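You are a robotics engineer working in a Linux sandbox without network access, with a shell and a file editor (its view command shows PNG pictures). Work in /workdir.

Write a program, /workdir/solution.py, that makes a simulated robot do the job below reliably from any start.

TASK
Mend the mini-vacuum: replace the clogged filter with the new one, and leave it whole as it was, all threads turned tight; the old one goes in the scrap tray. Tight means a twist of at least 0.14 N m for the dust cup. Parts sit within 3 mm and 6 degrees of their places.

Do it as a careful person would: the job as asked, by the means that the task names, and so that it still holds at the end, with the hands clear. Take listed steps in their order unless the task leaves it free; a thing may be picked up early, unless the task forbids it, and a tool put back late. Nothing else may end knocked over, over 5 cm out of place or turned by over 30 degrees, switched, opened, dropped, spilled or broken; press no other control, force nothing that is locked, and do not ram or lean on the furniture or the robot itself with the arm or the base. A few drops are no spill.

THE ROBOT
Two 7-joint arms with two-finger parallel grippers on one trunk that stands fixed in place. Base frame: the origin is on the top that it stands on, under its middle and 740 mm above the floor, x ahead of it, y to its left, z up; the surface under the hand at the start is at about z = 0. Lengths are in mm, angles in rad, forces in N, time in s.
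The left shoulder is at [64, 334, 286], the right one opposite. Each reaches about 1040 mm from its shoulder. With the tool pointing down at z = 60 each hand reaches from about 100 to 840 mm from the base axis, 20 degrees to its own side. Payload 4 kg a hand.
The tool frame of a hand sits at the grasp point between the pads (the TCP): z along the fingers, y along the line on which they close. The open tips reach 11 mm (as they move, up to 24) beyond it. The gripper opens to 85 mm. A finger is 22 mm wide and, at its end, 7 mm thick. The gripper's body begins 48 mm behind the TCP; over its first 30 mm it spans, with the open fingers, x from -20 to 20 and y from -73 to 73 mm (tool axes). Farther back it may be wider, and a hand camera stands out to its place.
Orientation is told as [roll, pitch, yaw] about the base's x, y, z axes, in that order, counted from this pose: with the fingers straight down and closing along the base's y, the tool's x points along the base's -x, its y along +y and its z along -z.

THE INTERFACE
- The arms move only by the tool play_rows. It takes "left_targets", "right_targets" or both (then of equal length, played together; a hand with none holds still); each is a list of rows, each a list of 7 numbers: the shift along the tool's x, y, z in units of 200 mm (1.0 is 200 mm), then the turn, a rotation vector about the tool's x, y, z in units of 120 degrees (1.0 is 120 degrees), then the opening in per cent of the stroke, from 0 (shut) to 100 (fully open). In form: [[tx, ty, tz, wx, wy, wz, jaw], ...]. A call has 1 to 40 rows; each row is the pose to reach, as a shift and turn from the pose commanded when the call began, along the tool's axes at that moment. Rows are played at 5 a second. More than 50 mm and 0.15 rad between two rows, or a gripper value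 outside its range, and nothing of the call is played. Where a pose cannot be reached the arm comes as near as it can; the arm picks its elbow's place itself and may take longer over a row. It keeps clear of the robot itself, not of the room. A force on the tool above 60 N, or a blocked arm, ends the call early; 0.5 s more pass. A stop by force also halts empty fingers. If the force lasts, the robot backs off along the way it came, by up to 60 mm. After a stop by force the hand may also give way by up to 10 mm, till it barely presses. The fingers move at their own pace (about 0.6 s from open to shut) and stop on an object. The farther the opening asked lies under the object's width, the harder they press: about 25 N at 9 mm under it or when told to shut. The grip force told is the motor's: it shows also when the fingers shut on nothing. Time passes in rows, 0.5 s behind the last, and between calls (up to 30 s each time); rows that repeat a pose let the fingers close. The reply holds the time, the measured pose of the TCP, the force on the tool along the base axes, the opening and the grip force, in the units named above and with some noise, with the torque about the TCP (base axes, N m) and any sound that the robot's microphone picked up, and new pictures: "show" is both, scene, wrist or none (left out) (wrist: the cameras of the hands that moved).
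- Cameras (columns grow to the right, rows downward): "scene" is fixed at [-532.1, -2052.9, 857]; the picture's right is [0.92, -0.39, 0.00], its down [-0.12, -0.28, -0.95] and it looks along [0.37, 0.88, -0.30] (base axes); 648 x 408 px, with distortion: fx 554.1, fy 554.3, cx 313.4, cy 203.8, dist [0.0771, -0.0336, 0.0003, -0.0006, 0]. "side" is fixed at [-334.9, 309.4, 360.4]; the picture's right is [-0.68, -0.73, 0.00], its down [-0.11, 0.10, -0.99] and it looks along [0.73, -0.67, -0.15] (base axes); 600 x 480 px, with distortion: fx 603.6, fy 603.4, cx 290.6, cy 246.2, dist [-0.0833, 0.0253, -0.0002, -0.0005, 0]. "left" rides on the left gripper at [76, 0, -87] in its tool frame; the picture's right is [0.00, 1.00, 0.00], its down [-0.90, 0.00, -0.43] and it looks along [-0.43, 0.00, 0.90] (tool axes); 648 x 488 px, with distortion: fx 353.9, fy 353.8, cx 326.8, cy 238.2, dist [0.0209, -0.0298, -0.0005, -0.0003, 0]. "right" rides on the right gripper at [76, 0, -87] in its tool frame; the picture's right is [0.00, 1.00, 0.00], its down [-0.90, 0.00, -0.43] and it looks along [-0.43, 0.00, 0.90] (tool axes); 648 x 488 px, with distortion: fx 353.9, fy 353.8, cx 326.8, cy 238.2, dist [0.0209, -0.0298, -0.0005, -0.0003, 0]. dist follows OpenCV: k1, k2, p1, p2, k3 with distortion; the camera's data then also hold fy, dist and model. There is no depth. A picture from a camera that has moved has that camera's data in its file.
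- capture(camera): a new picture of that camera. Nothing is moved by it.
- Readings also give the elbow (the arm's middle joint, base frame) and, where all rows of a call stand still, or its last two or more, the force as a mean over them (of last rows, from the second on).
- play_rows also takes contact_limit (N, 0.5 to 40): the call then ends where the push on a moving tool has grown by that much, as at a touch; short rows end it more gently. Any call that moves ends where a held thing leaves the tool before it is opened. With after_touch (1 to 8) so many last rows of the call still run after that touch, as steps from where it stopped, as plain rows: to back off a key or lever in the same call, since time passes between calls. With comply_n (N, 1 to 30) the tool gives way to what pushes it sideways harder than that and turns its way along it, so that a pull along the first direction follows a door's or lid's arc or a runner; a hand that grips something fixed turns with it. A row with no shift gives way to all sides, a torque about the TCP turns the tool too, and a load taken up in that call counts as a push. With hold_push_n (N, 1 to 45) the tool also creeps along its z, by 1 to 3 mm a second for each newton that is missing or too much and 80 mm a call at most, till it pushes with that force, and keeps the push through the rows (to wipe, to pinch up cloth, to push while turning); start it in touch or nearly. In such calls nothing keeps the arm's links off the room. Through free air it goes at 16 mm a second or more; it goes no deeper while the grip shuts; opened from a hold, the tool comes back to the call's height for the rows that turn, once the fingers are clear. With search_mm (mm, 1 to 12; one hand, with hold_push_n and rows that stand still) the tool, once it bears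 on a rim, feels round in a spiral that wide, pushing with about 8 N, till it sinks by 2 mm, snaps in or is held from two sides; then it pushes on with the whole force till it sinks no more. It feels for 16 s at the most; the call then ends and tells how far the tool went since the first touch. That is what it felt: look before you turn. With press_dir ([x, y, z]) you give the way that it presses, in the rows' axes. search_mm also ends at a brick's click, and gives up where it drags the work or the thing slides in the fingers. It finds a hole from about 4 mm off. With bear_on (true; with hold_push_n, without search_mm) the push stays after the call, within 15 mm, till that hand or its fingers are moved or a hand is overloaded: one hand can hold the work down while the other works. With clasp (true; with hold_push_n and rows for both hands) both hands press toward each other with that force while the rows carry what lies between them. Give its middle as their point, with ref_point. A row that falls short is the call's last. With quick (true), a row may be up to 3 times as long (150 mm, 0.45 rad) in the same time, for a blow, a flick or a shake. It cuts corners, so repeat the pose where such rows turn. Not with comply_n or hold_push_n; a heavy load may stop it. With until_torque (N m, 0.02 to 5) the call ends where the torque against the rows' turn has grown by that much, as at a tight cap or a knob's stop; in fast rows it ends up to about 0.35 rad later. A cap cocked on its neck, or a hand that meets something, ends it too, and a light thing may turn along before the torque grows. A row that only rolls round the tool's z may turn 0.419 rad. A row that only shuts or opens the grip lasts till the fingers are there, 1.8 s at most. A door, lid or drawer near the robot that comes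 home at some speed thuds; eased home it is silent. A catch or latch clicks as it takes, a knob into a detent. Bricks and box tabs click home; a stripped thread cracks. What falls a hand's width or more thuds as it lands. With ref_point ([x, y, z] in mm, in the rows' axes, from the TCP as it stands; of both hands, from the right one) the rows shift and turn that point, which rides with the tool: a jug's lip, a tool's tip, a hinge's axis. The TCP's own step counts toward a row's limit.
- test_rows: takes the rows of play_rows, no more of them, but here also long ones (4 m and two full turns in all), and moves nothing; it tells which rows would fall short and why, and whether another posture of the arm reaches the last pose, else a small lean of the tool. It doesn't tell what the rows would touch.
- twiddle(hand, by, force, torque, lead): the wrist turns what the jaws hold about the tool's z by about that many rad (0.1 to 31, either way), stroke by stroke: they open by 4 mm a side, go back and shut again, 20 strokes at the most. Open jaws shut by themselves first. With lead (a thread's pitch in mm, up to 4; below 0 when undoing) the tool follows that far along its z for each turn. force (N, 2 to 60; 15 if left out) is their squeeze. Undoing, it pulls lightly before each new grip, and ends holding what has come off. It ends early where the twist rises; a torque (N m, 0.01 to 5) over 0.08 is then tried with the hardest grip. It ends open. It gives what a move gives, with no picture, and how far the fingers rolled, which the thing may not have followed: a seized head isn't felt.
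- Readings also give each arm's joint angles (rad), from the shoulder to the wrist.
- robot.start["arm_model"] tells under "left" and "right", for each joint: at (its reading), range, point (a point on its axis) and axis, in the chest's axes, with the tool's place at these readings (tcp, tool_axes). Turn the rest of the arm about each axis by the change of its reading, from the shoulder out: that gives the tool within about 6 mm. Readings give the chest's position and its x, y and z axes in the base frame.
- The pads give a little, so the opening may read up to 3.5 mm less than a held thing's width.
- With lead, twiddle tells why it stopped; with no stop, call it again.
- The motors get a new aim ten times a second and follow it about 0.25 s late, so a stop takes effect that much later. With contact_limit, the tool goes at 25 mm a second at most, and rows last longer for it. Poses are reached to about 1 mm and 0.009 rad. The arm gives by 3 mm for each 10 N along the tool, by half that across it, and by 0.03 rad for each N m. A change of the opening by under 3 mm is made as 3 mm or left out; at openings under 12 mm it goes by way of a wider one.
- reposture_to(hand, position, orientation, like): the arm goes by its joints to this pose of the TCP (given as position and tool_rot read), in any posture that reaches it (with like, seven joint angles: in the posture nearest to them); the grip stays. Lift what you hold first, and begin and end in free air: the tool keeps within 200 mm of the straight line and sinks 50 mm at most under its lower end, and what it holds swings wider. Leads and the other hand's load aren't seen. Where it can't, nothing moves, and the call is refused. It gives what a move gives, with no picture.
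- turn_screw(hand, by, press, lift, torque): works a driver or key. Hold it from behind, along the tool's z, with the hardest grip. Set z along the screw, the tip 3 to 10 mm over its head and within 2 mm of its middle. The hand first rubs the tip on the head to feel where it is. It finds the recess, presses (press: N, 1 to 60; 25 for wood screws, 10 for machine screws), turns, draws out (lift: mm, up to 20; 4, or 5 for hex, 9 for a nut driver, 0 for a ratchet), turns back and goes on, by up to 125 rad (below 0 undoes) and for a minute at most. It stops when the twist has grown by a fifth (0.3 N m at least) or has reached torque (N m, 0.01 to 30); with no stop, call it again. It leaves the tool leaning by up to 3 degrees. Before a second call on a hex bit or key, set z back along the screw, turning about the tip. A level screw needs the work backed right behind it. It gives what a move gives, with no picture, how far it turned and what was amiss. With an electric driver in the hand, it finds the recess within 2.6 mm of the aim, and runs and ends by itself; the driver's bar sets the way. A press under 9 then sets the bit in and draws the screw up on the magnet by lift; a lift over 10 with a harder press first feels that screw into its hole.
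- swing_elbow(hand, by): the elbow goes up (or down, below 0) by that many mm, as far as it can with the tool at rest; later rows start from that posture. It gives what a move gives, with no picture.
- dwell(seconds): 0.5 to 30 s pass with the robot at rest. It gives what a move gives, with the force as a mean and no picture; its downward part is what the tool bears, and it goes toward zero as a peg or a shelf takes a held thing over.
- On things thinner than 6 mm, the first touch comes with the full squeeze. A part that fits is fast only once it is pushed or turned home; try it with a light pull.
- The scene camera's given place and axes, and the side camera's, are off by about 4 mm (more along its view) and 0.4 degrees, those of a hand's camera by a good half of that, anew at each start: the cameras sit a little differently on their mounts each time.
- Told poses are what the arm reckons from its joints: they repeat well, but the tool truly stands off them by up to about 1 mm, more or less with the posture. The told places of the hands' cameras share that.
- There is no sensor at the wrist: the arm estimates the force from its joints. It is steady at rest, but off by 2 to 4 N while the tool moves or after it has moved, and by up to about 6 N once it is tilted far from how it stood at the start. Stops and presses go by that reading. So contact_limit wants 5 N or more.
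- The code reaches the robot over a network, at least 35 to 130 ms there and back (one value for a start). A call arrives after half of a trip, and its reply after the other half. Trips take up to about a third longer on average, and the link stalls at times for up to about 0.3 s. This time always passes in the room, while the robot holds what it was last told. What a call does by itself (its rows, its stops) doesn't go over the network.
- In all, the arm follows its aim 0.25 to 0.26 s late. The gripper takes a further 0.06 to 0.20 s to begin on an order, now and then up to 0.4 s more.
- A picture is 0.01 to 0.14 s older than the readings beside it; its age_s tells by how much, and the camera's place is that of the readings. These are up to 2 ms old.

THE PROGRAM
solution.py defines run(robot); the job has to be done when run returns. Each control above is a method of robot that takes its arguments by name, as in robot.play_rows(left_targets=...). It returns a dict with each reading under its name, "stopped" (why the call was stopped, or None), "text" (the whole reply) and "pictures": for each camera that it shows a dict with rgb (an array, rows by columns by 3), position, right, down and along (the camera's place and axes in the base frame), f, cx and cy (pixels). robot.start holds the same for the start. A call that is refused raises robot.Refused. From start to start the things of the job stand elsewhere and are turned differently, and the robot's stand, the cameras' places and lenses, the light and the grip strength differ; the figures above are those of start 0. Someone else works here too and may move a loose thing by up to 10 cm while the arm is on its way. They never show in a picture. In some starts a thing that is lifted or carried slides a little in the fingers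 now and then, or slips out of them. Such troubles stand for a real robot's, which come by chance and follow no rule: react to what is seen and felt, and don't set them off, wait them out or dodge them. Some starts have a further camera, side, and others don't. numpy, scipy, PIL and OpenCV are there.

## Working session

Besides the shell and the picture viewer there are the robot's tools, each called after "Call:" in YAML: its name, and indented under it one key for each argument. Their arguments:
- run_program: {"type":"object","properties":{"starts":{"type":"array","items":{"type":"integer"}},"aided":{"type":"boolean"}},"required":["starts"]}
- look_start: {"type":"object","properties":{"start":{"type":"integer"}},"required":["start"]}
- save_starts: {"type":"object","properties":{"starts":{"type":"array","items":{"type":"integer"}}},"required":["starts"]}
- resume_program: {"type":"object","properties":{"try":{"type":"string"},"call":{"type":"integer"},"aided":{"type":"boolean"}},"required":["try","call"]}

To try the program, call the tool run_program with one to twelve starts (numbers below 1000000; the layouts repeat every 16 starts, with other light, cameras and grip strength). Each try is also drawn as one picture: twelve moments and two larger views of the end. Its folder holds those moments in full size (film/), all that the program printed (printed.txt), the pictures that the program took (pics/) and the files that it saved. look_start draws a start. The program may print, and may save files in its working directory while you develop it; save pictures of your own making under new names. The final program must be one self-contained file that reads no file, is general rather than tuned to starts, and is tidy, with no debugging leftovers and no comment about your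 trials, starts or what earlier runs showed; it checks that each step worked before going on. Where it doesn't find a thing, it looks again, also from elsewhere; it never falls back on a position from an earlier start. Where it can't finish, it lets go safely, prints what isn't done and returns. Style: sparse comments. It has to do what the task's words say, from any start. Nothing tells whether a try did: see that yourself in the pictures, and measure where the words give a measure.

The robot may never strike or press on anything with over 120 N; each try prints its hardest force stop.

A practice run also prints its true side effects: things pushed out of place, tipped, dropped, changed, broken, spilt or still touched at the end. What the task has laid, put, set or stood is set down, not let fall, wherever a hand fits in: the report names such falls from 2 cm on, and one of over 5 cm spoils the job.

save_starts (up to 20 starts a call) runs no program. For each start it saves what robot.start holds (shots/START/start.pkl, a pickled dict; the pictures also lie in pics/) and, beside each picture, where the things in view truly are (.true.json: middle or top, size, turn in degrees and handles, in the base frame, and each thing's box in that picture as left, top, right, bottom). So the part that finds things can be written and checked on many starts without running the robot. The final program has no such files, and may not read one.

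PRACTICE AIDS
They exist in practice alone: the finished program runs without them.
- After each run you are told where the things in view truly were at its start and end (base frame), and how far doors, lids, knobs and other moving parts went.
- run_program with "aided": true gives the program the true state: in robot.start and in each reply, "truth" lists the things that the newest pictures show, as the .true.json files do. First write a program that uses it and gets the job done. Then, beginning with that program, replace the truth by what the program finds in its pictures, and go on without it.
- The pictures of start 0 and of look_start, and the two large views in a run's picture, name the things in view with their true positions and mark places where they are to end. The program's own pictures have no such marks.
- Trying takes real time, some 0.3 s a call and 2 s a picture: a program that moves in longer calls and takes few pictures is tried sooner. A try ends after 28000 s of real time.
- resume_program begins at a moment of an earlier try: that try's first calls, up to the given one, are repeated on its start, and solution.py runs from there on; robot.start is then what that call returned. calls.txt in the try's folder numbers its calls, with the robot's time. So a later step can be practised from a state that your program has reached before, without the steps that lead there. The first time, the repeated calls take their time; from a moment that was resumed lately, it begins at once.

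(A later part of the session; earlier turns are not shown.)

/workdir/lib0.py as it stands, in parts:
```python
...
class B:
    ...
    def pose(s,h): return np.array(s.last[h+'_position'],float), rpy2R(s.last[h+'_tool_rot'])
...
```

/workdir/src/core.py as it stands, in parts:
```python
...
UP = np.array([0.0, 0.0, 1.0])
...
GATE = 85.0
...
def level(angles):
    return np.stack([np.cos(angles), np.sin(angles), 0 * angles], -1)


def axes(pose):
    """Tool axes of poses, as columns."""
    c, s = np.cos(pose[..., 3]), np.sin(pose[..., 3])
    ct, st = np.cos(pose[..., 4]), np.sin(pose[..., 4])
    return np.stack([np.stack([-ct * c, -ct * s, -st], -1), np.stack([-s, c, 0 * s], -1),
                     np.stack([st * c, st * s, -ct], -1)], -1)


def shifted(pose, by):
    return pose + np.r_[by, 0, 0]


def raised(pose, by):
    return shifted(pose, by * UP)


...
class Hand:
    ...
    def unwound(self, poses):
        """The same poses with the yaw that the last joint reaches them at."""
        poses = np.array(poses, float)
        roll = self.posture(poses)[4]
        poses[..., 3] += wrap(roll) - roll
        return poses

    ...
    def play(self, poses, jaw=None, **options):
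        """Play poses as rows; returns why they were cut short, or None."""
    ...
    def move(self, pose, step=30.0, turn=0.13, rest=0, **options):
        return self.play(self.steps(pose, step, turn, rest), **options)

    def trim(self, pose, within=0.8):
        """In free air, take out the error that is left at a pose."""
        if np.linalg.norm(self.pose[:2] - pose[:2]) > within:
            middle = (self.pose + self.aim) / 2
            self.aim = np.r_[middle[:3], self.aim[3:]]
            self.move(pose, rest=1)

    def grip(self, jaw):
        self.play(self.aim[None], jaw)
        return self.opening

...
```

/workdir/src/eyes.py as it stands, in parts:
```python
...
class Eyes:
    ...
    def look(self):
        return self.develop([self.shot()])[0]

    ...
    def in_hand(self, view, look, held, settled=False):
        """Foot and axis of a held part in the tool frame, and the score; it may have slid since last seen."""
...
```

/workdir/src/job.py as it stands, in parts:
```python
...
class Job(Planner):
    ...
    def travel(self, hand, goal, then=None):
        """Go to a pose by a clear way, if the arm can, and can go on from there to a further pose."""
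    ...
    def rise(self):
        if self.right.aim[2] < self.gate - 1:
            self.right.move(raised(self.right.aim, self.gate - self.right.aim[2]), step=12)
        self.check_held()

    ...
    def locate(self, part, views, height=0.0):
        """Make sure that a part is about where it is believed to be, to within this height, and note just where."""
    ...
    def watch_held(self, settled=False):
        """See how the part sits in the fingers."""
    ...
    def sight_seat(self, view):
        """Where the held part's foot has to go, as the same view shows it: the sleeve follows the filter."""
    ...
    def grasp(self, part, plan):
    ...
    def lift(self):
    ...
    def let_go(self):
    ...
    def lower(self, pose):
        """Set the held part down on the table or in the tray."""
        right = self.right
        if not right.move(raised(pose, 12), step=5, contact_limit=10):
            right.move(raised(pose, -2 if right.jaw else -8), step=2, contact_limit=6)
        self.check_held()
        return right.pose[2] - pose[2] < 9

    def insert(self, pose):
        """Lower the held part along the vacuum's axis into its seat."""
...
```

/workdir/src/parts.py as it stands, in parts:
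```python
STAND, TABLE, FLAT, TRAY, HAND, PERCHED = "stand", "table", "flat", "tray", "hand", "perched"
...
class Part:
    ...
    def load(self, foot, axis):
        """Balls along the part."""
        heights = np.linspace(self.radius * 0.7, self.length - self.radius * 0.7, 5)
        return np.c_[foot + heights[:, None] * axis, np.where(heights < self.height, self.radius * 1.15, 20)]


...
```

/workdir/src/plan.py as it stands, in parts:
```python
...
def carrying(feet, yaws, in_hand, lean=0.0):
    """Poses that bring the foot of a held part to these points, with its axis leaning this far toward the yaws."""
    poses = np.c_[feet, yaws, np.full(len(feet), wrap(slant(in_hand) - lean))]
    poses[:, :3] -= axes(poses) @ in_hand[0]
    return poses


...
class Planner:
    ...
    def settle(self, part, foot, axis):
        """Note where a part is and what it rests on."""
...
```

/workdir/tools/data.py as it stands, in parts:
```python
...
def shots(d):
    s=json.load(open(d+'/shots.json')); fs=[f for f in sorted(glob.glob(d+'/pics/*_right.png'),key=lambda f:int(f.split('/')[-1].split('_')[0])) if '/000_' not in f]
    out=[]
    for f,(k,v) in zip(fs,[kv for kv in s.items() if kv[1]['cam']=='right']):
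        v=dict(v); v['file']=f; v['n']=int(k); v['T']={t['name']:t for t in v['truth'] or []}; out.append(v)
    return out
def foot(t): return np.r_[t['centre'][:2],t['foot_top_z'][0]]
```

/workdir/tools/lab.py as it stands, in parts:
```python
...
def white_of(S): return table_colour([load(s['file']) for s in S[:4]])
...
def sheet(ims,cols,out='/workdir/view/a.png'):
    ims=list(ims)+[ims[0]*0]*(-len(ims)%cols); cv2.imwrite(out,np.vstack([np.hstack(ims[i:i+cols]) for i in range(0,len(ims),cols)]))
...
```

```bash
cd /workdir && grep -vE "^[0-9]+ PIC#[0-9]+ [a-z_<]+ $" runs/026_start7/log.txt | cut -c1-180 | grep -n "" | sed -n '72,100p'; cat tools/data.py; ls runs/026_start13 | head
```

```text
72:79 t138 R  grip<grasp p[281.2 -304.6 157.8] r[-0.01 -0.01 -3.04] F[1.3 2.2 2.5] o35.5 ff24.8 q7 -0.3
73:80 t139 R  comes_free<lift p[281.7 -305.2 173.4] r[-0.01 -0.01 -3.04] F[0.8 1.5 -2.7] o35.5 ff25.0 q7 -0.2
74:81 t141 R  rise<lift p[282.0 -305.5 243.1] r[-0.01 -0.01 -3.04] F[0.0 1.4 -1.9] o35.5 ff24.0 q7 -0.4
75:82 PIC#17 watch_held<lift foam sleeve [281, -306, 226] y-91 t1; clogged filter [275, -289, 138] y-114 t64
76:   held foam sleeve 0.78 0.81 in[-1.0 -1.5 39.0] slant-0.5 hand at[281.9 -307.0 204.2] err[1.2 -1.1 0.2] t1
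77:84 t145 R  travel<go_above p[417.5 -316.8 123.5] r[0.00 0.01 -2.09] F[0.8 0.0 1.3] o35.5 ff24.6 q7 0.2
78:85 PIC#18 watch_held<put foam sleeve [417, -318, 106] y-37 t1
79:   held foam sleeve 0.85 0.85 in[-1.4 -1.1 39.3] slant-0.6 hand at[417.9 -319.2 84.4] err[0.9 -1.2 0.4] t1
80:86 t149 R  lower<put p[417.6 -316.5 51.0] r[-0.00 0.01 -2.10] F[0.3 1.3 2.3] o35.5 ff24.5 q7 0.0
81:87 t152 R  lower<put p[417.0 -316.1 39.2] r[-0.00 0.01 -2.10] F[0.6 1.8 2.8] o35.2 ff24.5 q7 -0.0 stopped in row 9 (right hand): TOUCH
82:   lower True off -0.5 0.7 -0.1
83:88 t153 R  grip<let_go p[417.8 -316.7 39.3] r[-0.00 0.01 -2.10] F[0.1 1.6 1.0] o53.2 ff0.1 q7 -0.0
84:89 t155 R  rise<let_go p[416.9 -316.4 124.3] r[-0.00 0.01 -2.10] F[1.4 1.4 -0.4] o53.2 ff0.0 q7 0.2
85:90 PIC#19 put<advance foam sleeve [418, -317, 22] y-37 t0
86:   locate foam sleeve 1.24 table at[418.3 -318.7 0.0] err[0.3 -1.7 0.0] t0
87:92 t159 R  travel<go_above p[280.5 -303.9 244.9] r[-0.00 -0.17 -3.04] F[1.7 1.1 -1.1] o44.4 ff0.0 q7 -0.2
88:   locate clogged filter 0.19 None at[280.1 -301.1 110.0] err[5.1 -12.1 2.0] t64
89:Trying again: the clogged filter is not where it was.
90:94 t160 R  grip<recover p[280.5 -303.8 245.1] r[-0.00 -0.18 -3.04] F[2.4 1.3 -0.3] o44.4 ff0.1 q7 -0.2
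91:96 t164 R  travel<overview p[226.7 -361.2 380.5] r[0.00 0.00 0.83] F[0.3 1.8 0.0] o85.2 ff0.0 q7 -2.4
92:99 t167 R  travel<overview p[339.4 -356.0 379.8] r[0.00 0.00 2.40] F[-0.6 1.8 0.3] o85.2 ff0.0 q7 -0.8
93:102 t171 R  travel<overview p[335.0 -243.0 380.2] r[-0.01 0.00 -2.31] F[1.3 -0.1 0.6] o85.2 ff0.1 q7 0.4
94:105 t174 R  travel<overview p[221.4 -248.6 380.5] r[0.01 -0.00 -0.74] F[1.3 1.4 1.4] o85.2 ff0.1 q7 1.3
95:   search 39015 0.88 268.7 -428.8 0.0 | 0.97 0.25 0.00
96:   search 10765 0.18 299.8 -239.0 0.0 | 0.00 0.00 1.00
97:   search 10765 0.16 228.1 -240.8 60.0 | 0.00 0.00 -1.00
98:   search 86040 0.14 218.2 -304.7 13.0 | 0.39 -0.92 0.00
99:   search 20000 0.60 285.2 -314.2 123.7 | -0.34 0.81 0.47
100:   find clogged filter True perched at[285.2 -314.2 123.7] ax[-0.34 0.81 0.47] err[-0.1 -0.8 -0.2] t64
import json,glob,numpy as np,cv2,sys
sys.path.insert(0,'/workdir/tools')
from v import load,proj
def runs(*p): return sorted(sum([glob.glob(f'/workdir/runs/{a}*') for a in p],[]),key=lambda d:(d.split('_')[0],int(d.split('start')[1])))
def shots(d):
    s=json.load(open(d+'/shots.json')); fs=[f for f in sorted(glob.glob(d+'/pics/*_right.png'),key=lambda f:int(f.split('/')[-1].split('_')[0])) if '/000_' not in f]
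    out=[]
    for f,(k,v) in zip(fs,[kv for kv in s.items() if kv[1]['cam']=='right']):
        v=dict(v); v['file']=f; v['n']=int(k); v['T']={t['name']:t for t in v['truth'] or []}; out.append(v)
    return out
def foot(t): return np.r_[t['centre'][:2],t['foot_top_z'][0]]
calls.txt
film
film.png
log.txt
pics
printed.txt
shots.json
solution.py
```

```bash
cd /workdir && ls runs | tr '\n' ' ' | cut -c1-900; echo; grep -l "o20\.[0-9]" runs/*/printed.txt runs/*/log.txt 2>/dev/null | head; grep -n "o20\.[0-9]" runs/018_start0/printed.txt | head -5 | cut -c1-200; ls runs/018_start0/pics | tail -8
```

```text
002_start0 003_start0 004_start0 005_start0 006_start0 007_start0 008_start0 009_start0 010_start0 011_start0 012_start0 013_start0 014_start0 015_start0 016_start0 017_start0 018_start0 019_start0 020_start0 021_start0 022_start1 022_start2 022_start3 022_start7 023_start7 024_start10 024_start11 024_start12 024_start13 024_start14 024_start15 024_start4 024_start5 024_start6 024_start7 024_start8 024_start9 025_start116 025_start117 025_start118 025_start119 025_start120 025_start121 025_start122 025_start123 025_start124 025_start125 025_start126 025_start127 026_start0 026_start13 026_start7 

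runs/018_start0/printed.txt
153:154 t294 R play_ grip<grasp<transfer p[200.0 -97.1 40.0] r[-0.00 -0.00 -1.75] F[1.0 2.0 1.1] o20.8 q[0.9 0.5 -0.2 2.4 0.4 0.3 -0.0]
173_right.json
173_right.png
180_right.json
180_right.png
181_left.json
181_left.png
182_scene.json
182_scene.png
```

```bash
cd /workdir && sed -n '124,131p' runs/026_start13/calls.txt | cut -c1-150; python3 - <<'E'
import json
s=json.load(open('/workdir/runs/026_start13/shots.json'))
k=list(s)[27]; print(k,s[k]['error']); print([ (t['name'],t.get('centre') or t.get('top')) for t in s[k]['truth']])
import sys; sys.path.insert(0,'/workdir/tools')
from lab import *
print(white_of(shots('/workdir/runs/026_start13')))
E
grep -E "calib|search" runs/026_start13/log.txt | head -6
```

```text
124 233.6 s play_rows
125 235.3 s play_rows
126 237.5 s play_rows
127 237.6 s capture
128 238.3 s test_rows
129 241.5 s play_rows
130 241.6 s capture
131 244.1 s play_rows
127 [-1.2102358430122062, 3.646711708752957, 0.01908040742303308, -0.0020054505543801574, -0.001429682048817211, 5.8011840068963974e-05]
[('vacuum motor unit', [280.0, -249.0, 69.0]), ('new filter', [280.0, -249.0, 140.0]), ('mesh shroud', [110.0, -155.0, 30.0]), ('dust cup', [307.0, -419.0, 50.0]), ('crevice nozzle', [307.0, -419.0, 109.0]), ('clogged filter', [414.0, -344.0, 34.0]), ('scrap', [411.0, -343.0, 4.0]), ('yellow spray head', [285.0, -41.0, 56.0]), ('scrap tray', [411.0, -343.0, 15.0]), ('blue spray head', [360.0, -41.0, 56.0]), ('dosing cup', [205.0, -55.0, 28.0]), ('green spray head', [435.0, -41.0, 56.0]), ('peg board', [360.0, -45.0, 26.0]), ('swivel post', [170.0, -500.0, 28.0]), ('vacuum leaflet', [597.0, -267.0, 133.0]), ('green screw collar', [205.0, 20.0, 18.0])]
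[145. 147. 141.]
   search 10201 0.46 284.2 -254.6 118.0 | 0.00 0.00 1.00
   spy calibrate TypeError("'NoneType' object is not subscriptable")
   calib 0.87 -1.2 3.6 0.0 -0.1 -0.1 0.0 stand at[281.0 -250.7 118.0] err[1.0 -0.7 0.0] t0
   search 39015 0.93 413.1 -343.5 0.0 | -0.04 1.00 0.00
   search 10716 0.77 341.5 -195.2 0.0 | 0.00 0.00 1.00
   search 39015 0.84 413.1 -343.8 0.0 | -0.04 1.00 0.00
```

```bash
cd /workdir && cat > src/exp.py <<'E'

def _run(robot):
    job = Job(robot); R=job.right; E=job.eyes
    E.white=np.array([145.,147,141]); E.error=np.array([-1.21,3.647,0.019,-0.002,-0.00143,0]); E.offsets=[-1.5]
    job.stand=np.array([281.0,-250.7]); job.tray=np.array([413.1,-343.5,1.61])
    job.settle(job.new,np.array([281.7,-249.2,110]),UP); S=job.sleeve
    job.settle(S,np.array([419.3,-152.7,0]),UP)
    def sync():
        R.aim=R.pose.copy(); R.aim_rotation=R.rotation
    def wall(depth):
        R.jaw=19
        p=R.unwound(np.r_[S.foot[:2],44+24-depth,-1.78,0]); 
        job.travel(R,raised(p,GATE)); job.locate(S,[E.look()]); job.gate=p[2]+GATE
        p[:2]=S.foot[:2]; p[:3]+=axes(p)[:,1]*(1.5+12.6)
        R.move(raised(p,depth+6),rest=1); R.trim(raised(p,depth+6)); E.look()
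        R.move(p,step=2,contact_limit=6); E.look()
        R.grip(0)
        job.in_hand=((S.foot-R.pose[:3])@R.rotation,-UP); job.held=S; job.held_look=S.look; S.place=HAND
        R.holds=lambda: R.opening>2.5
        job.rise(); job.watch_held()
    wall(8)
    p=R.unwound(carrying(np.r_[job.stand,176][None],np.array([-2.82]),job.in_hand))[0]
    job.travel(R,shifted(p,30*UP+30*level(p[3]))); v=job.watch_held(); f=job.sight_seat(v)
    p=carrying(np.r_[f[:2],176][None],p[3:4],job.in_hand)[0]
    for dx,dy,srch in [(0,0,0),(1,0,0),(2,0,0),(3,0,0),(0,1,0),(0,2,0),(0,3,0),(0,-2,0),(-2,0,0),(0,4,1),(-4,0,1),(0,0,2)]:
        q=shifted(p,axes(p)@[dx,dy,0]); print('   offset',dx,dy)
        R.move(q,rest=1,step=5); R.trim(q); job.watch_held(True)
        stop=R.move(raised(q,-22 if srch<2 else -46),step=2,contact_limit=6); E.look()
        if srch==1 and stop:
            R.play(np.array([R.aim]*2),hold_push_n=8,search_mm=4,press_dir=list(-UP@R.aim_rotation)); E.look()
        if srch<2: R.move(raised(R.aim,q[2]-R.aim[2]),step=4); sync()
    R.move(raised(R.aim,1)); R.grip(19); E.look(); job.held=None; job.gate=280; job.rise(); E.look()
E
cd src && cat core.py sight.py parts.py eyes.py plan.py job.py dev.py exp.py > ../solution.py; cd ..; ls runs/026_start13/
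```

```text
calls.txt
film
film.png
log.txt
pics
printed.txt
shots.json
solution.py
```

Call:
resume_program:
  try: "026_start13"
  call: 127
  aided: true

```text
start 13: the program ran to its end; ended at 341 s after 84 calls; force stops 0; side effects: none; picture: runs/027_start13/film.png
truly, at the start (base frame, mm): vacuum motor unit middle [280.0, -250.0, 69.0], turned -90.0 degrees; new filter middle [340.0, -195.0, 30.0], turned -22.0 degrees; dust cup middle [280.0, -250.0, 168.0], turned -90.0 degrees; crevice nozzle middle [280.0, -250.0, 227.0], turned -90.0 degrees; scrap top [411.0, -343.0, 4.0], turned -88.0 degrees; green spray head middle [435.0, -41.0, 56.0], turned -90.0 degrees; blue spray head middle [360.0, -41.0, 56.0], turned -90.0 degrees; yellow spray head middle [285.0, -41.0, 56.0], turned -90.0 degrees; peg board middle [360.0, -45.0, 26.0], turned -90.0 degrees; vacuum leaflet middle [597.0, -267.0, 133.0], turned -89.0 degrees; mophead leaflet middle [389.0, -710.0, 133.0], turned -90.0 degrees; light switch rocker middle [735.0, -700.0, 453.0], turned to 7.0 degrees (shut -7.0, open 7.0); sprayer leaflet middle [619.0, 200.0, 133.0], turned -90.0 degrees; dosing cup middle [205.0, -55.0, 28.0], turned -90.0 degrees; scrap tray middle [411.0, -343.0, 15.0], turned -88.0 degrees
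truly, at the end (base frame, mm): vacuum motor unit middle [280.0, -249.0, 69.0], turned -87.0 degrees; new filter middle [280.0, -249.0, 140.0], turned -87.0 degrees; foam sleeve middle [279.0, -249.0, 140.0], turned 12.0 degrees; mesh shroud middle [110.0, -155.0, 30.0], turned -23.0 degrees; dust cup middle [307.0, -419.0, 50.0], turned 73.0 degrees; crevice nozzle middle [307.0, -419.0, 109.0], turned 73.0 degrees; clogged filter middle [414.0, -344.0, 34.0], turned -82.0 degrees; scrap top [411.0, -343.0, 4.0], turned -88.0 degrees; yellow spray head middle [285.0, -41.0, 56.0], turned -90.0 degrees; scrap tray middle [411.0, -343.0, 15.0], turned -88.0 degrees; blue spray head middle [360.0, -41.0, 56.0], turned -90.0 degrees; dosing cup middle [205.0, -55.0, 28.0], turned -90.0 degrees; green spray head middle [435.0, -41.0, 56.0], turned -90.0 degrees; peg board middle [360.0, -45.0, 26.0], turned -90.0 degrees; vacuum leaflet middle [597.0, -267.0, 133.0], turned -89.0 degrees; sprayer leaflet middle [619.0, 200.0, 133.0], turned -90.0 degrees
truly, parts that move: light switch rocker turns from -7 (shut) to 7 (open) degrees: 7 at the start, 7 to 7 on the way, 7 at the end
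calls 84 sim 341 real 159 cpu 4
```

```bash
cd /workdir && cut -c1-230 runs/027_start13/log.txt | sed -e 's/<_run//; s/_run//' | head -130
```

```text
2 t241 R  travel<wall p[418.2 -151.7 144.5] r[-0.01 0.00 -1.78] F[1.0 -0.8 0.6] o19.2 ff0.1 q7 0.2
3 PIC#0 wall 
   locate foam sleeve 1.22 table at[419.1 -152.5 0.0] err[1.1 -0.5 0.0] t0
4 t242 R  wall p[432.0 -154.7 72.9] r[-0.01 0.00 -1.78] F[-0.2 0.3 -0.1] o19.2 ff0.1 q7 0.1
5 t243 R  trim<wall p[432.4 -155.1 73.8] r[-0.01 0.00 -1.78] F[-0.6 0.2 0.0] o19.2 ff0.1 q7 0.1
6 PIC#1 wall 
7 t245 R  wall p[432.5 -155.3 59.6] r[-0.01 0.00 -1.78] F[0.7 -0.4 1.7] o19.2 ff0.1 q7 0.1
8 PIC#2 wall 
9 t247 R  grip<wall p[432.4 -155.3 59.6] r[-0.01 0.00 -1.78] F[0.7 -0.2 1.8] o5.2 ff40.4 q7 0.1
10 t249 R  rise<wall p[432.6 -155.3 145.0] r[-0.01 0.00 -1.78] F[-0.7 0.1 -0.8] o5.2 ff40.1 q7 0.2
11 PIC#3 watch_held<wall foam sleeve [419, -153, 108] y-19 t1
   held foam sleeve 0.22 0.23 in[0.6 -12.0 59.8] slant0.1 hand at[420.4 -153.6 85.8] err[1.6 -0.7 -0.2] t1
13 t253 R  travel p[255.9 -272.1 265.7] r[0.00 -0.01 -2.82] F[1.1 -0.8 1.1] o7.6 ff42.0 q7 -0.5
14 PIC#4 watch_held foam sleeve [251, -259, 228] y-83 t0
   held foam sleeve 0.94 0.95 in[0.2 -12.7 60.3] slant-0.2 hand at[251.9 -260.5 205.5] err[1.1 -1.3 -0.5] t0
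   locate new filter 0.73 stand at[281.4 -249.5 110.0] err[1.4 -0.5 0.0] t0
   seat 0.73 0.4 1.2 0.0
   offset 0 0
15 t256 R   p[285.2 -261.9 236.3] r[-0.00 -0.00 -2.82] F[-1.3 -0.8 1.2] o8.0 ff42.9 q7 -0.3
16 PIC#5 watch_held foam sleeve [281, -249, 199] y-83 t0
   held foam sleeve 0.91 in[0.4 -12.6 59.9] slant-0.2 hand at[281.8 -249.6 176.4] err[1.0 -0.6 -0.6] t0
17 t259 R   p[284.8 -261.4 214.4] r[-0.01 -0.00 -2.82] F[-0.6 -0.3 1.5] o7.6 ff42.9 q7 -0.3
18 PIC#6  foam sleeve [280, -248, 177] y-83 t0
19 t261 R   p[285.0 -262.1 236.6] r[-0.00 -0.00 -2.82] F[0.4 -0.9 -0.2] o7.6 ff43.3 q7 -0.3
   offset 1 0
20 t262 R   p[286.3 -261.0 236.5] r[0.00 0.00 -2.82] F[-0.2 -0.3 -0.1] o7.6 ff42.8 q7 -0.3
21 PIC#7 watch_held foam sleeve [282, -248, 199] y-83 t1
   held foam sleeve 0.93 in[0.4 -12.6 59.9] slant-0.3 hand at[282.9 -249.1 176.7] err[0.9 -1.1 -0.3] t1
22 t264 R   p[286.2 -261.2 228.2] r[0.00 0.00 -2.82] F[1.0 -0.1 -0.5] o7.6 ff42.9 q7 -0.3 stopped in row 7 (right hand): TOUCH
23 PIC#8  foam sleeve [282, -248, 191] y-83 t1
24 t266 R   p[286.2 -260.7 235.8] r[0.00 0.00 -2.82] F[0.3 0.1 -0.5] o7.6 ff42.2 q7 -0.3
   offset 2 0
25 t266 R   p[287.2 -261.0 236.6] r[-0.00 0.01 -2.82] F[0.9 0.8 0.2] o8.0 ff42.5 q7 -0.3
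26 PIC#9 watch_held foam sleeve [282, -248, 199] y-83 t1
   held foam sleeve 0.90 in[0.3 -12.6 59.9] slant-0.4 hand at[283.9 -249.0 176.4] err[1.8 -1.0 -0.6] t1
27 t269 R   p[287.1 -261.0 227.7] r[-0.00 0.01 -2.81] F[0.7 -1.0 -0.1] o8.0 ff42.5 q7 -0.3 stopped in row 7 (right hand): TOUCH
28 PIC#10  foam sleeve [282, -248, 190] y-83 t1
29 t270 R   p[287.6 -261.8 236.0] r[-0.00 0.01 -2.82] F[0.3 -0.3 -0.4] o8.0 ff42.7 q7 -0.3
   offset 3 0
30 t271 R   p[287.4 -259.9 236.5] r[0.01 0.00 -2.82] F[1.1 -0.5 0.0] o7.6 ff42.8 q7 -0.3
31 t272 R  trim p[287.3 -260.0 236.5] r[0.00 0.00 -2.82] F[1.2 -0.5 0.0] o7.6 ff43.3 q7 -0.3
32 PIC#11 watch_held foam sleeve [283, -247, 199] y-83 t1
   held foam sleeve 0.89 in[0.5 -12.7 59.6] slant-0.3 hand at[284.1 -248.2 176.9] err[1.1 -1.1 -0.1] t1
33 t274 R   p[287.4 -260.3 228.7] r[0.00 0.00 -2.82] F[-0.9 -0.6 2.1] o8.0 ff42.5 q7 -0.3 stopped in row 6 (right hand): TOUCH
34 PIC#12  foam sleeve [283, -248, 191] y-83 t1
35 t275 R   p[287.6 -260.7 236.0] r[0.00 0.00 -2.82] F[0.6 -1.4 -0.4] o7.6 ff43.0 q7 -0.3
   offset 0 1
36 t276 R   p[285.7 -262.9 235.9] r[-0.01 0.00 -2.83] F[0.9 -1.1 0.3] o8.0 ff42.8 q7 -0.3
37 PIC#13 watch_held foam sleeve [281, -250, 198] y-83 t1
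   held foam sleeve 0.92 in[0.4 -12.6 59.8] slant-0.4 hand at[282.0 -250.3 176.3] ax[0.01 -0.01 1.00] err[1.2 -0.4 0.3] t1
38 t280 R   p[285.5 -262.5 214.3] r[-0.01 0.00 -2.83] F[-0.3 -0.3 1.7] o8.0 ff42.3 q7 -0.3
39 PIC#14  foam sleeve [281, -249, 177] y-83 t1
40 t282 R   p[285.6 -262.4 236.2] r[-0.01 0.00 -2.83] F[0.3 0.6 -0.8] o8.0 ff43.1 q7 -0.3
   offset 0 2
41 t282 R   p[285.8 -263.5 236.3] r[0.01 0.00 -2.82] F[0.3 0.4 0.7] o8.0 ff42.3 q7 -0.3
42 PIC#15 watch_held foam sleeve [281, -251, 199] y-83 t1
   held foam sleeve 0.86 in[0.4 -12.6 59.7] slant-0.4 hand at[282.7 -251.7 176.5] err[1.7 -0.6 -0.5] t1
43 t285 R   p[286.2 -262.6 227.6] r[0.00 0.00 -2.82] F[0.2 0.0 2.5] o8.0 ff42.7 q7 -0.3 stopped in row 7 (right hand): TOUCH
44 PIC#16  foam sleeve [281, -250, 190] y-83 t1
45 t286 R   p[285.3 -263.6 236.3] r[0.00 0.00 -2.82] F[0.2 0.1 -1.1] o8.0 ff43.0 q7 -0.3
   offset 0 3
46 t287 R   p[286.4 -264.2 236.1] r[-0.00 0.01 -2.82] F[0.2 0.6 -0.7] o8.0 ff42.9 q7 -0.3
47 PIC#17 watch_held foam sleeve [282, -251, 199] y-83 t1
   held foam sleeve 0.87 in[0.6 -12.8 59.5] slant-0.4 hand at[283.4 -251.7 176.8] ax[-0.00 -0.00 1.00] err[1.3 -0.8 -0.2] t1
48 t289 R   p[286.4 -263.7 227.8] r[-0.00 0.01 -2.82] F[0.3 0.2 1.4] o8.0 ff42.7 q7 -0.3 stopped in row 7 (right hand): TOUCH
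49 PIC#18  foam sleeve [282, -251, 190] y-83 t1
50 t291 R   p[286.7 -264.5 236.3] r[-0.00 0.01 -2.82] F[-0.1 -1.0 -0.6] o8.0 ff42.5 q7 -0.3
   offset 0 -2
51 t292 R   p[284.0 -259.7 236.6] r[0.00 0.00 -2.83] F[0.1 -1.1 0.9] o8.0 ff42.7 q7 -0.3
52 PIC#19 watch_held foam sleeve [280, -247, 199] y-83 t1
   held foam sleeve 0.85 in[0.5 -12.5 59.5] slant-0.6 hand at[280.9 -247.7 177.1] ax[0.01 0.01 1.00] err[1.0 -0.6 0.1] t1
53 t294 R   p[284.9 -259.8 228.1] r[0.00 0.00 -2.83] F[-0.4 -0.6 2.3] o7.6 ff42.8 q7 -0.3 stopped in row 6 (right hand): TOUCH
54 PIC#20  foam sleeve [280, -247, 191] y-83 t1
55 t296 R   p[284.2 -260.0 236.2] r[0.00 0.00 -2.83] F[0.1 -0.1 -0.9] o7.6 ff42.7 q7 -0.3
   offset -2 0
56 t296 R   p[283.1 -261.7 236.9] r[-0.01 0.00 -2.82] F[-0.1 0.2 -0.8] o8.0 ff43.1 q7 -0.3
57 PIC#21 watch_held foam sleeve [278, -249, 199] y-83 t1
   held foam sleeve 0.86 in[0.6 -12.6 59.3] slant-0.5 hand at[280.0 -249.2 177.7] ax[0.01 -0.01 1.00] err[2.2 -0.3 0.7] t1
58 t299 R   p[283.6 -261.8 227.4] r[-0.01 0.00 -2.82] F[-0.4 0.0 0.0] o7.6 ff42.8 q7 -0.3 stopped in row 7 (right hand): TOUCH
59 PIC#22  foam sleeve [279, -249, 190] y-83 t1
60 t300 R   p[283.2 -261.5 235.9] r[0.00 0.00 -2.82] F[0.4 -0.4 -1.6] o8.0 ff42.6 q7 -0.3
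   offset 0 4
61 t301 R   p[286.4 -265.8 237.1] r[-0.00 0.01 -2.82] F[-0.2 -0.8 -0.5] o8.0 ff42.6 q7 -0.3
62 PIC#23 watch_held foam sleeve [282, -253, 200] y-83 t1
   held foam sleeve 0.87 in[0.5 -12.6 59.4] slant-0.7 hand at[283.7 -253.5 178.1] ax[0.00 -0.00 1.00] err[1.8 -0.6 0.1] t1
63 t303 R   p[286.9 -265.4 229.6] r[-0.00 0.01 -2.82] F[0.4 0.1 1.4] o7.6 ff42.6 q7 -0.3 stopped in row 6 (right hand): TOUCH
64 PIC#24  foam sleeve [282, -252, 192] y-83 t1
65 t321 R   p[287.1 -266.2 229.2] r[-0.00 0.01 -2.85] F[-0.1 -0.8 9.3] o8.0 ff42.7 q7 -0.3 the right tool went since the first touch: [-0.1, -0.2, -0.1]
66 PIC#25  
67 t322 R   p[285.9 -267.6 232.8] r[0.01 0.01 -2.83] F[-0.5 -0.3 -0.3] o8.0 ff42.8 q7 -0.3
   offset -4 0
68 t323 R   p[281.8 -262.4 236.2] r[-0.01 -0.00 -2.83] F[1.3 -1.4 -0.2] o8.0 ff43.0 q7 -0.3
69 t324 R  trim p[281.8 -262.5 236.2] r[-0.00 -0.00 -2.83] F[1.2 -1.4 -0.2] o8.0 ff43.0 q7 -0.3
70 PIC#26 watch_held foam sleeve [277, -249, 199] y-84 t1
   held foam sleeve 0.85 in[0.5 -13.0 59.4] slant-0.5 hand at[278.3 -249.7 177.0] ax[0.01 -0.00 1.00] err[1.5 -0.7 -0.0] t1
71 t326 R   p[282.0 -262.2 229.4] r[-0.00 0.00 -2.83] F[0.7 0.1 0.9] o8.0 ff43.0 q7 -0.3 stopped in row 6 (right hand): TOUCH
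72 PIC#27  foam sleeve [277, -249, 192] y-84 t1
73 t331 R   p[283.6 -262.5 194.4] r[0.00 -0.00 -2.82] F[-0.8 0.0 1.9] o8.0 ff42.9 q7 -0.1 the right tool went since the first touch: [0.5, -0.2, -33.1] stopped in row 2 (right hand): it sank and bears again, or is held from two si
74 PIC#28  foam sleeve [279, -250, 157] y-83 t1
75 t334 R   p[284.5 -262.9 236.9] r[0.00 0.00 -2.82] F[0.0 0.3 -0.9] o8.0 ff42.7 q7 -0.2
   offset 0 0
76 t335 R   p[284.6 -261.3 235.6] r[0.00 0.00 -2.82] F[-0.1 -0.5 0.6] o8.0 ff42.4 q7 -0.2
77 PIC#29 watch_held foam sleeve [280, -248, 198] y-83 t1
   held foam sleeve 0.84 in[0.6 -12.9 59.3] slant-0.5 hand at[281.0 -249.0 176.4] ax[0.01 0.00 1.00] err[1.1 -1.0 0.4] t1
78 t338 R   p[284.7 -261.5 227.0] r[0.00 0.00 -2.82] F[-0.9 -0.2 0.2] o8.0 ff42.9 q7 -0.2 stopped in row 7 (right hand): TOUCH
79 PIC#30  foam sleeve [280, -248, 190] y-83 t1
80 t339 R   p[284.8 -261.5 228.2] r[0.00 0.00 -2.82] F[-0.4 -0.9 0.0] o7.6 ff43.0 q7 -0.2
81 t340 R  grip p[284.8 -261.5 228.1] r[0.00 0.00 -2.82] F[-0.4 -0.8 -0.2] o18.8 ff0.0 q7 -0.2
82 PIC#31  foam sleeve [279, -249, 140] y12 t0
83 t341 R  rise p[284.8 -261.1 280.3] r[-0.00 0.00 -2.82] F[0.0 -1.2 -0.4] o18.8 ff0.0 q7 -0.3
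84 PIC#32  
```

```bash
cd /workdir && python3 - <<'E'
import sys; sys.path.insert(0,'/workdir/tools')
from lab import *
S=shots('/workdir/runs/027_start13')
ims=[cv2.resize(cv2.imread(S[i]['file'])[130:400,190:460],(400,400),interpolation=cv2.INTER_CUBIC) for i in (1,2,3,4,8,28)]
sheet(ims,3)
E
```

```text
(no output)
```

View /workdir/view/a.png

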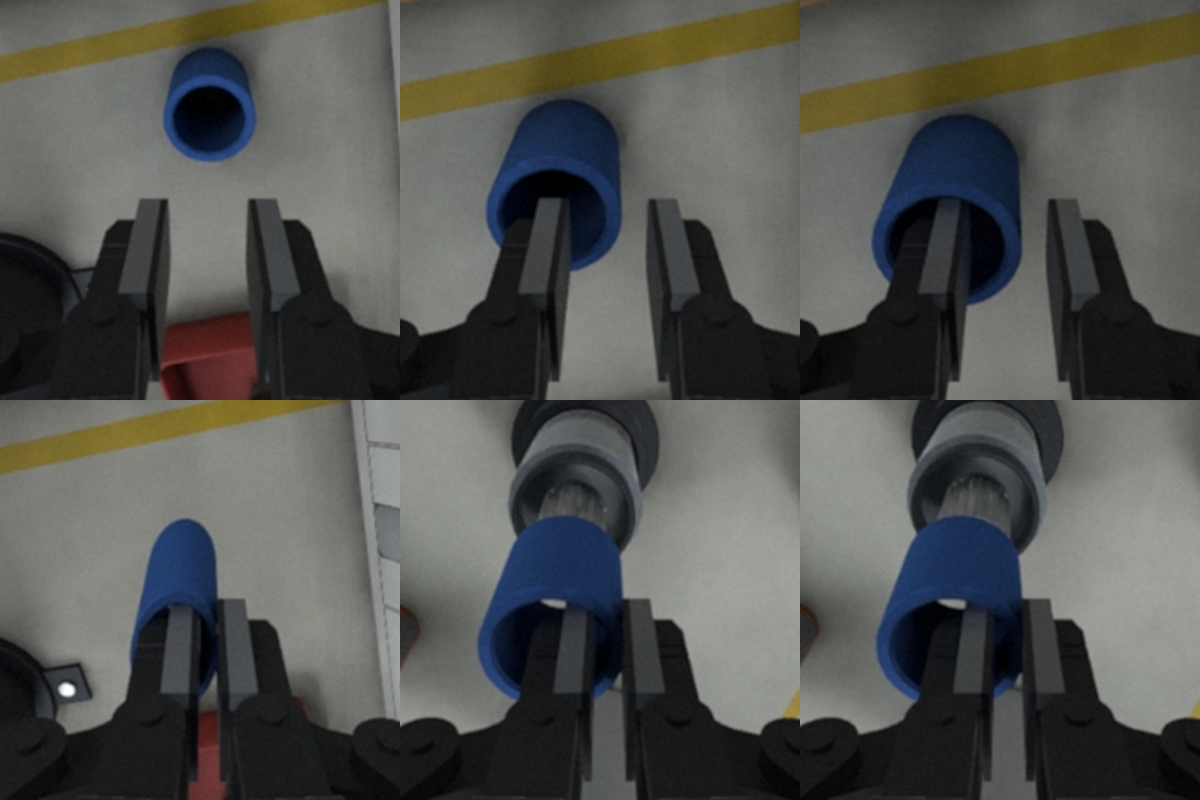

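```bash
cd /workdir && cat > src/exp.py <<'E'

def _run(robot):
    job = Job(robot); R=job.right; E=job.eyes
    E.white=np.array([145.,147,141]); E.error=np.array([-1.21,3.647,0.019,-0.002,-0.00143,0]); E.offsets=[-1.5]
    job.stand=np.array([281.0,-250.7]); job.tray=np.array([413.1,-343.5,1.61])
    job.settle(job.new,np.array([281.7,-249.2,110]),UP); S=job.sleeve
    job.settle(S,np.array([419.3,-152.7,0]),UP)
    R.holds=lambda: R.opening>2.5
    def sync():
        R.aim=R.pose.copy(); R.aim_rotation=R.rotation
    def wall(depth,jaw):
        print('   wall',depth,jaw)
        R.jaw=19
        p=R.unwound(np.r_[S.foot[:2],44+24-depth,-1.78,0]); 
        job.travel(R,raised(p,GATE)); job.locate(S,[E.look()]); job.gate=p[2]+GATE
        p[:2]=S.foot[:2]; p[:3]+=axes(p)[:,1]*(1.5+12.6)
        R.move(raised(p,depth+6),rest=1); R.trim(raised(p,depth+6))
        R.move(p,step=2,contact_limit=6)
        R.grip(jaw)
        job.in_hand=((S.foot-R.pose[:3])@R.rotation,-UP); job.held=S; job.held_look=S.look; S.place=HAND
        R.play(np.array([R.aim]*10))
        R.move(raised(p,15),step=5); R.play(np.array([R.aim]*10))
        job.rise(); R.play(np.array([R.aim]*10))
        return p
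    for depth,jaw in ((8,0),(11,0),(5,0),(8,4)):
        p=wall(depth,jaw)
        R.move(R.aim+[0,0,0,-1,0]); R.move(R.aim+[0,0,0,1,0]); R.move(R.aim+[-40,40,0,0,0]); R.move(R.aim+[40,-40,0,0,0]); R.move(raised(R.aim,120)); R.move(raised(R.aim,-120))
        R.move(raised(p,8)); R.move(raised(p,0.5),step=2,contact_limit=6); R.grip(19); job.held=None; job.rise(); job.settle(S,S.foot,UP)
    wall(8,0)
    p=R.unwound(carrying(np.r_[job.stand,176][None],np.array([-2.82]),job.in_hand))[0]
    job.travel(R,shifted(p,30*UP+30*level(p[3]))); v=job.watch_held(); f=job.sight_seat(v)
    u=level(p[3]); w=level(p[3]+np.pi/2); top=np.r_[f[:2],170]
    def at(du,z,lean,off):
        return carrying((top+off+du*u+z*UP)[None],p[3:4],job.in_hand,lean)[0]
    L=0.3
    for dx,dy in [(0,0),(1.5,0),(-1.5,0),(0,1.5),(0,-1.5),(0,2.5),(0,-2.5),(2.5,0),(-2.5,0),(1.5,1.5),(-1.5,-1.5)]:
        off=dx*u+dy*w; print('   offset',dx,dy)
        q=at(3,10,L,off); R.move(q,rest=1,step=8); R.trim(q)
        stops=[at(3,2,L,off),at(1,0.5,L,off),at(-1,0,L,off),at(-1,-3,L/2,off),at(-0.7,-6,0,off),at(0,-20,0,off)]
        poses=np.vstack([np.linspace(a,b,n+1)[1:] for a,b,n in zip([q]+stops,stops,(3,2,2,3,3,4))])
        stop=R.play(poses,contact_limit=8); E.look()
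        R.move(raised(R.aim,26 if not stop else 14),step=4); sync()
E
cd src && cat core.py sight.py parts.py eyes.py plan.py job.py dev.py exp.py > ../solution.py
```

```text
(no output)
```

Call:
resume_program:
  try: "026_start13"
  call: 127
  aided: true

```text
start 13: the program ran to its end; ended at 338 s after 68 calls; force stops 0; side effects: sv foam is still touched; picture: runs/028_start13/film.png
truly, at the start (base frame, mm): vacuum motor unit middle [280.0, -250.0, 69.0], turned -90.0 degrees; new filter middle [340.0, -195.0, 30.0], turned -22.0 degrees; dust cup middle [280.0, -250.0, 168.0], turned -90.0 degrees; crevice nozzle middle [280.0, -250.0, 227.0], turned -90.0 degrees; scrap top [411.0, -343.0, 4.0], turned -88.0 degrees; green spray head middle [435.0, -41.0, 56.0], turned -90.0 degrees; blue spray head middle [360.0, -41.0, 56.0], turned -90.0 degrees; yellow spray head middle [285.0, -41.0, 56.0], turned -90.0 degrees; peg board middle [360.0, -45.0, 26.0], turned -90.0 degrees; vacuum leaflet middle [597.0, -267.0, 133.0], turned -89.0 degrees; mophead leaflet middle [389.0, -710.0, 133.0], turned -90.0 degrees; light switch rocker middle [735.0, -700.0, 453.0], turned to 7.0 degrees (shut -7.0, open 7.0); sprayer leaflet middle [619.0, 200.0, 133.0], turned -90.0 degrees; dosing cup middle [205.0, -55.0, 28.0], turned -90.0 degrees; scrap tray middle [411.0, -343.0, 15.0], turned -88.0 degrees
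truly, at the end (base frame, mm): vacuum motor unit middle [280.0, -249.0, 69.0], turned -87.0 degrees; new filter middle [280.0, -249.0, 140.0], turned -85.0 degrees; foam sleeve middle [404.0, -148.0, 104.0], turned -30.0 degrees; mesh shroud middle [110.0, -155.0, 30.0], turned -23.0 degrees; dust cup middle [307.0, -419.0, 50.0], turned 73.0 degrees; crevice nozzle middle [307.0, -419.0, 109.0], turned 73.0 degrees; clogged filter middle [414.0, -344.0, 34.0], turned -82.0 degrees; scrap top [411.0, -343.0, 4.0], turned -88.0 degrees; green spray head middle [435.0, -41.0, 56.0], turned -90.0 degrees; blue spray head middle [360.0, -41.0, 56.0], turned -90.0 degrees; peg board middle [360.0, -45.0, 26.0], turned -90.0 degrees; yellow spray head middle [285.0, -41.0, 56.0], turned -90.0 degrees; vacuum leaflet middle [597.0, -267.0, 133.0], turned -89.0 degrees; scrap tray middle [411.0, -343.0, 15.0], turned -88.0 degrees; dosing cup middle [205.0, -55.0, 28.0], turned -90.0 degrees; green screw collar middle [205.0, 20.0, 18.0], turned -90.0 degrees
truly, parts that move: light switch rocker turns from -7 (shut) to 7 (open) degrees: 7 at the start, 7 to 7 on the way, 7 at the end
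calls 68 sim 338 real 110 cpu 1 Trouble('the foam sleeve is not where it was')
```

```bash
cd /workdir && cut -c1-230 runs/028_start13/log.txt | sed -e 's/<_run//; s/_run//; s/ q7 [-0-9.]*//; s/ r\[[^]]*\]//' | awk '/^   wall/{printf "\n%s:",$0;w=1;next} /^   seat/{w=0;print ""} w{match($0,/ o[0-9.]+ ff[0-9.]+/); if(RSTART)printf "%s%s",substr($0,RSTART,RLENGTH),($0~/TOUCH/?"T":""); next} {print}' | head -100
```

```text
   wall 8 0: o19.2 ff0.1 o19.2 ff0.1 o19.2 ff0.0 o19.2 ff0.1 o5.2 ff40.0 o4.8 ff40.6 o4.8 ff40.4 o7.6 ff42.2 o7.6 ff42.9 o8.0 ff42.1 o8.0 ff42.2 o8.0 ff42.6 o7.6 ff42.8 o8.0 ff42.7 o8.0 ff43.0 o7.6 ff43.1 o8.0 ff43.1 o8.0 ff42.8 o18.8 ff0.1 o18.8 ff0.0
   wall 11 0: o18.8 ff0.1 o18.8 ff0.0 o18.8 ff0.0 o5.6 ff41.3 o5.2 ff40.1 o5.6 ff41.3 o5.2 ff40.8 o5.2 ff40.0 o5.6 ff41.0 o5.2 ff40.6 o5.6 ff40.9 o5.6 ff40.7 o5.2 ff40.6 o5.6 ff40.8 o5.2 ff40.8 o5.6 ff40.6 o5.2 ff41.2 o18.8 ff0.2 o18.8 ff0.0
   wall 5 0: o18.8 ff0.1 o18.8 ff0.0 o18.8 ff0.1 o18.8 ff0.0 o5.2 ff40.2 o5.2 ff40.2 o5.2 ff39.9 o5.2 ff40.5 o5.2 ff40.3 o5.2 ff39.8 o5.2 ff40.2 o7.6 ff42.8 o7.6 ff43.1 o7.6 ff42.6 o7.6 ff42.8 o7.6 ff42.6 o7.6 ff42.7 o7.6 ff43.0 o19.6 ff0.1 o19.6 ff0.1
   wall 8 4: o19.6 ff0.1
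```

```bash
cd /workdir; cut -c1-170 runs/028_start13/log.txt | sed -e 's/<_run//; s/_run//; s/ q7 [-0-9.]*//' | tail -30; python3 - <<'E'
import sys; sys.path.insert(0,'/workdir/tools')
from lab import *
fs=sorted(glob.glob('/workdir/runs/028_start13/pics/*_right.png')); print(fs[-6:])
ims=[cv2.resize(cv2.imread(f)[130:400,190:460],(400,400),interpolation=cv2.INTER_CUBIC) for f in fs[-3:]]
sheet(ims,3)
E
```

```text
55 t322 R  wall p[437.9 -156.6 147.8] r[-0.00 0.00 -1.78] F[-0.5 0.6 0.5] o5.2 ff39.8
56 t324 R   p[437.9 -156.4 148.0] r[-0.00 -0.00 -2.78] F[0.7 -0.3 1.0] o5.2 ff40.2
57 t326 R   p[438.0 -156.4 147.7] r[-0.00 0.00 -1.78] F[-0.8 0.1 1.2] o7.6 ff42.8
58 t327 R   p[397.5 -117.3 147.8] r[0.00 0.00 -1.78] F[1.7 -1.0 1.3] o7.6 ff43.1
59 t328 R   p[438.5 -156.7 148.1] r[-0.00 0.00 -1.78] F[-0.1 0.0 0.8] o7.6 ff42.6
60 t330 R   p[437.6 -156.5 268.5] r[-0.00 0.00 -1.78] F[0.9 -0.6 -1.0] o7.6 ff42.8
61 t331 R   p[437.7 -156.2 148.0] r[-0.00 0.00 -1.78] F[-0.1 0.1 2.3] o7.6 ff42.6
62 t332 R   p[437.0 -155.8 70.7] r[-0.00 0.00 -1.78] F[-0.2 -1.0 1.1] o7.6 ff42.7
63 t334 R   p[437.7 -156.2 63.5] r[-0.00 0.00 -1.78] F[0.2 -0.9 1.5] o7.6 ff43.0
64 t335 R  grip p[437.6 -156.2 63.4] r[-0.00 0.00 -1.78] F[0.2 -0.9 1.5] o19.6 ff0.1
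65 t337 R  rise p[437.9 -156.1 148.5] r[0.00 0.00 -1.78] F[0.0 -0.9 -1.0] o19.6 ff0.1
   wall 8 4
67 t338 R  travel<wall p[424.2 -153.4 145.0] r[0.00 0.00 -1.78] F[1.8 -0.4 1.2] o19.6 ff0.1
68 PIC#3 wall foam sleeve [404, -148, 104] y-30 t2
   locate foam sleeve 0.08 None at[423.5 -153.7 0.0] err[19.5 -5.7 -82.0] t2
Traceback (most recent call last):
  File "solution.py", line 1497, in run
    try: (L)
         ~~~~^^^
  File "solution.py", line 1529, in 
    p=wall(depth,jaw)
  File "solution.py", line 1518, in wall
    job.travel(R,raised(p,GATE)); job.locate(S,[E.look()]); job.gate=p[2]+GATE
                                  ~~~~~~~~~~^^^^^^^^^^^^^^
  File "solution.py", line 1468, in w
    try: r=f(*a,**k); return r
           ~^^^^^^^^
  File "solution.py", line 1055, in locate
    raise Trouble(f"the {part.name} is not where it was")
<run_path>.Trouble: the foam sleeve is not where it was
['/workdir/runs/028_start13/pics/158_right.png', '/workdir/runs/028_start13/pics/161_right.png', '/workdir/runs/028_start13/pics/185_right.png', '/workdir/runs/028_start13/pics/208_right.png', '/workdir/runs/028_start13/pics/232_right.png']
```

View /workdir/view/a.png

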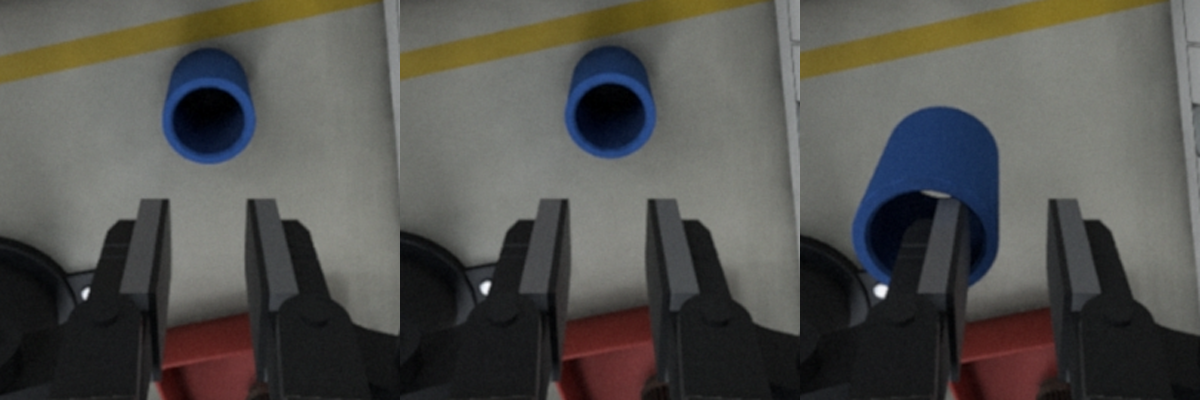

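```bash
cd /workdir && cat > src/exp.py <<'E'

def _run(robot):
    job = Job(robot); R=job.right; E=job.eyes
    E.white=np.array([145.,147,141]); E.error=np.array([-1.21,3.647,0.019,-0.002,-0.00143,0]); E.offsets=[-1.5]*30
    job.stand=np.array([281.0,-250.7]); job.tray=np.array([413.1,-343.5,1.61])
    job.settle(job.new,np.array([281.7,-249.2,110]),UP); S=job.sleeve
    job.settle(S,np.array([419.3,-152.7,0]),UP)
    def sync():
        R.aim=R.pose.copy(); R.aim_rotation=R.rotation
    for dx,dy,L in [(0,0,.3),(0,1.5,.3),(0,-1.5,.3),(0,2.5,-.3),(0,-2.5,.3),(2,0,.3),(-2,0,-.3),(1.5,1.5,.3),(-1.5,-1.5,.3),(0,1.5,-.3)]:
        print('   offset',dx,dy,L); sync()
        job.grasp(S,lambda:(R.unwound(np.r_[S.foot[:2]+1.5*level(-1.78+np.pi/2)[:2],40,-1.78,0])[None],np.zeros(1)))
        job.lift()
        p=R.unwound(carrying(np.r_[job.stand,203][None],np.array([-2.82]),job.in_hand))[0]
        job.travel(R,shifted(p,30*level(p[3]))); v=job.watch_held(); f=job.sight_seat(v)
        u=level(p[3]); w=level(p[3]+np.pi/2); top=np.r_[f[:2],170]; u=u*np.sign(L)
        def at(du,z,lean,off):
            return carrying((top+off+du*u+z*UP)[None],p[3:4],job.in_hand,lean)[0]
        off=dx*u+dy*w
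        q=at(3,10,L,off); R.move(q,rest=1,step=8); R.trim(q)
        stops=[at(3,2,L,off),at(1,0.5,L,off),at(-1,0,L,off),at(-1,-3,L/2,off),at(-0.7,-6,0,off),at(0,-20,0,off)]
        poses=np.vstack([np.linspace(a,b,n+1)[1:] for a,b,n in zip([q]+stops,stops,(3,2,2,3,3,4))])
        stop=R.play(poses,contact_limit=8); job.watch_held()
        if S.foot[2]<160:
            R.move(at(0,-50,0,0*off),step=4,contact_limit=8); job.watch_held(); R.grip(53); R.move(at(0,-52,0,0*off)); R.grip(0)
            job.in_hand=(np.array([0,-1.5,job.in_hand[0][2]]),-UP)
        R.move(raised(R.aim,250-R.aim[2]),step=6); job.watch_held(); sync()
        q=R.unwound(carrying(np.array([[419.,-153,0]]),np.array([-1.78]),job.in_hand))[0]
        job.travel(R,raised(q,GATE)); job.gate=q[2]+GATE; job.lower(q); job.let_go()
E
cd src && cat core.py sight.py parts.py eyes.py plan.py job.py dev.py exp.py > ../solution.py
```

```text
(no output)
```

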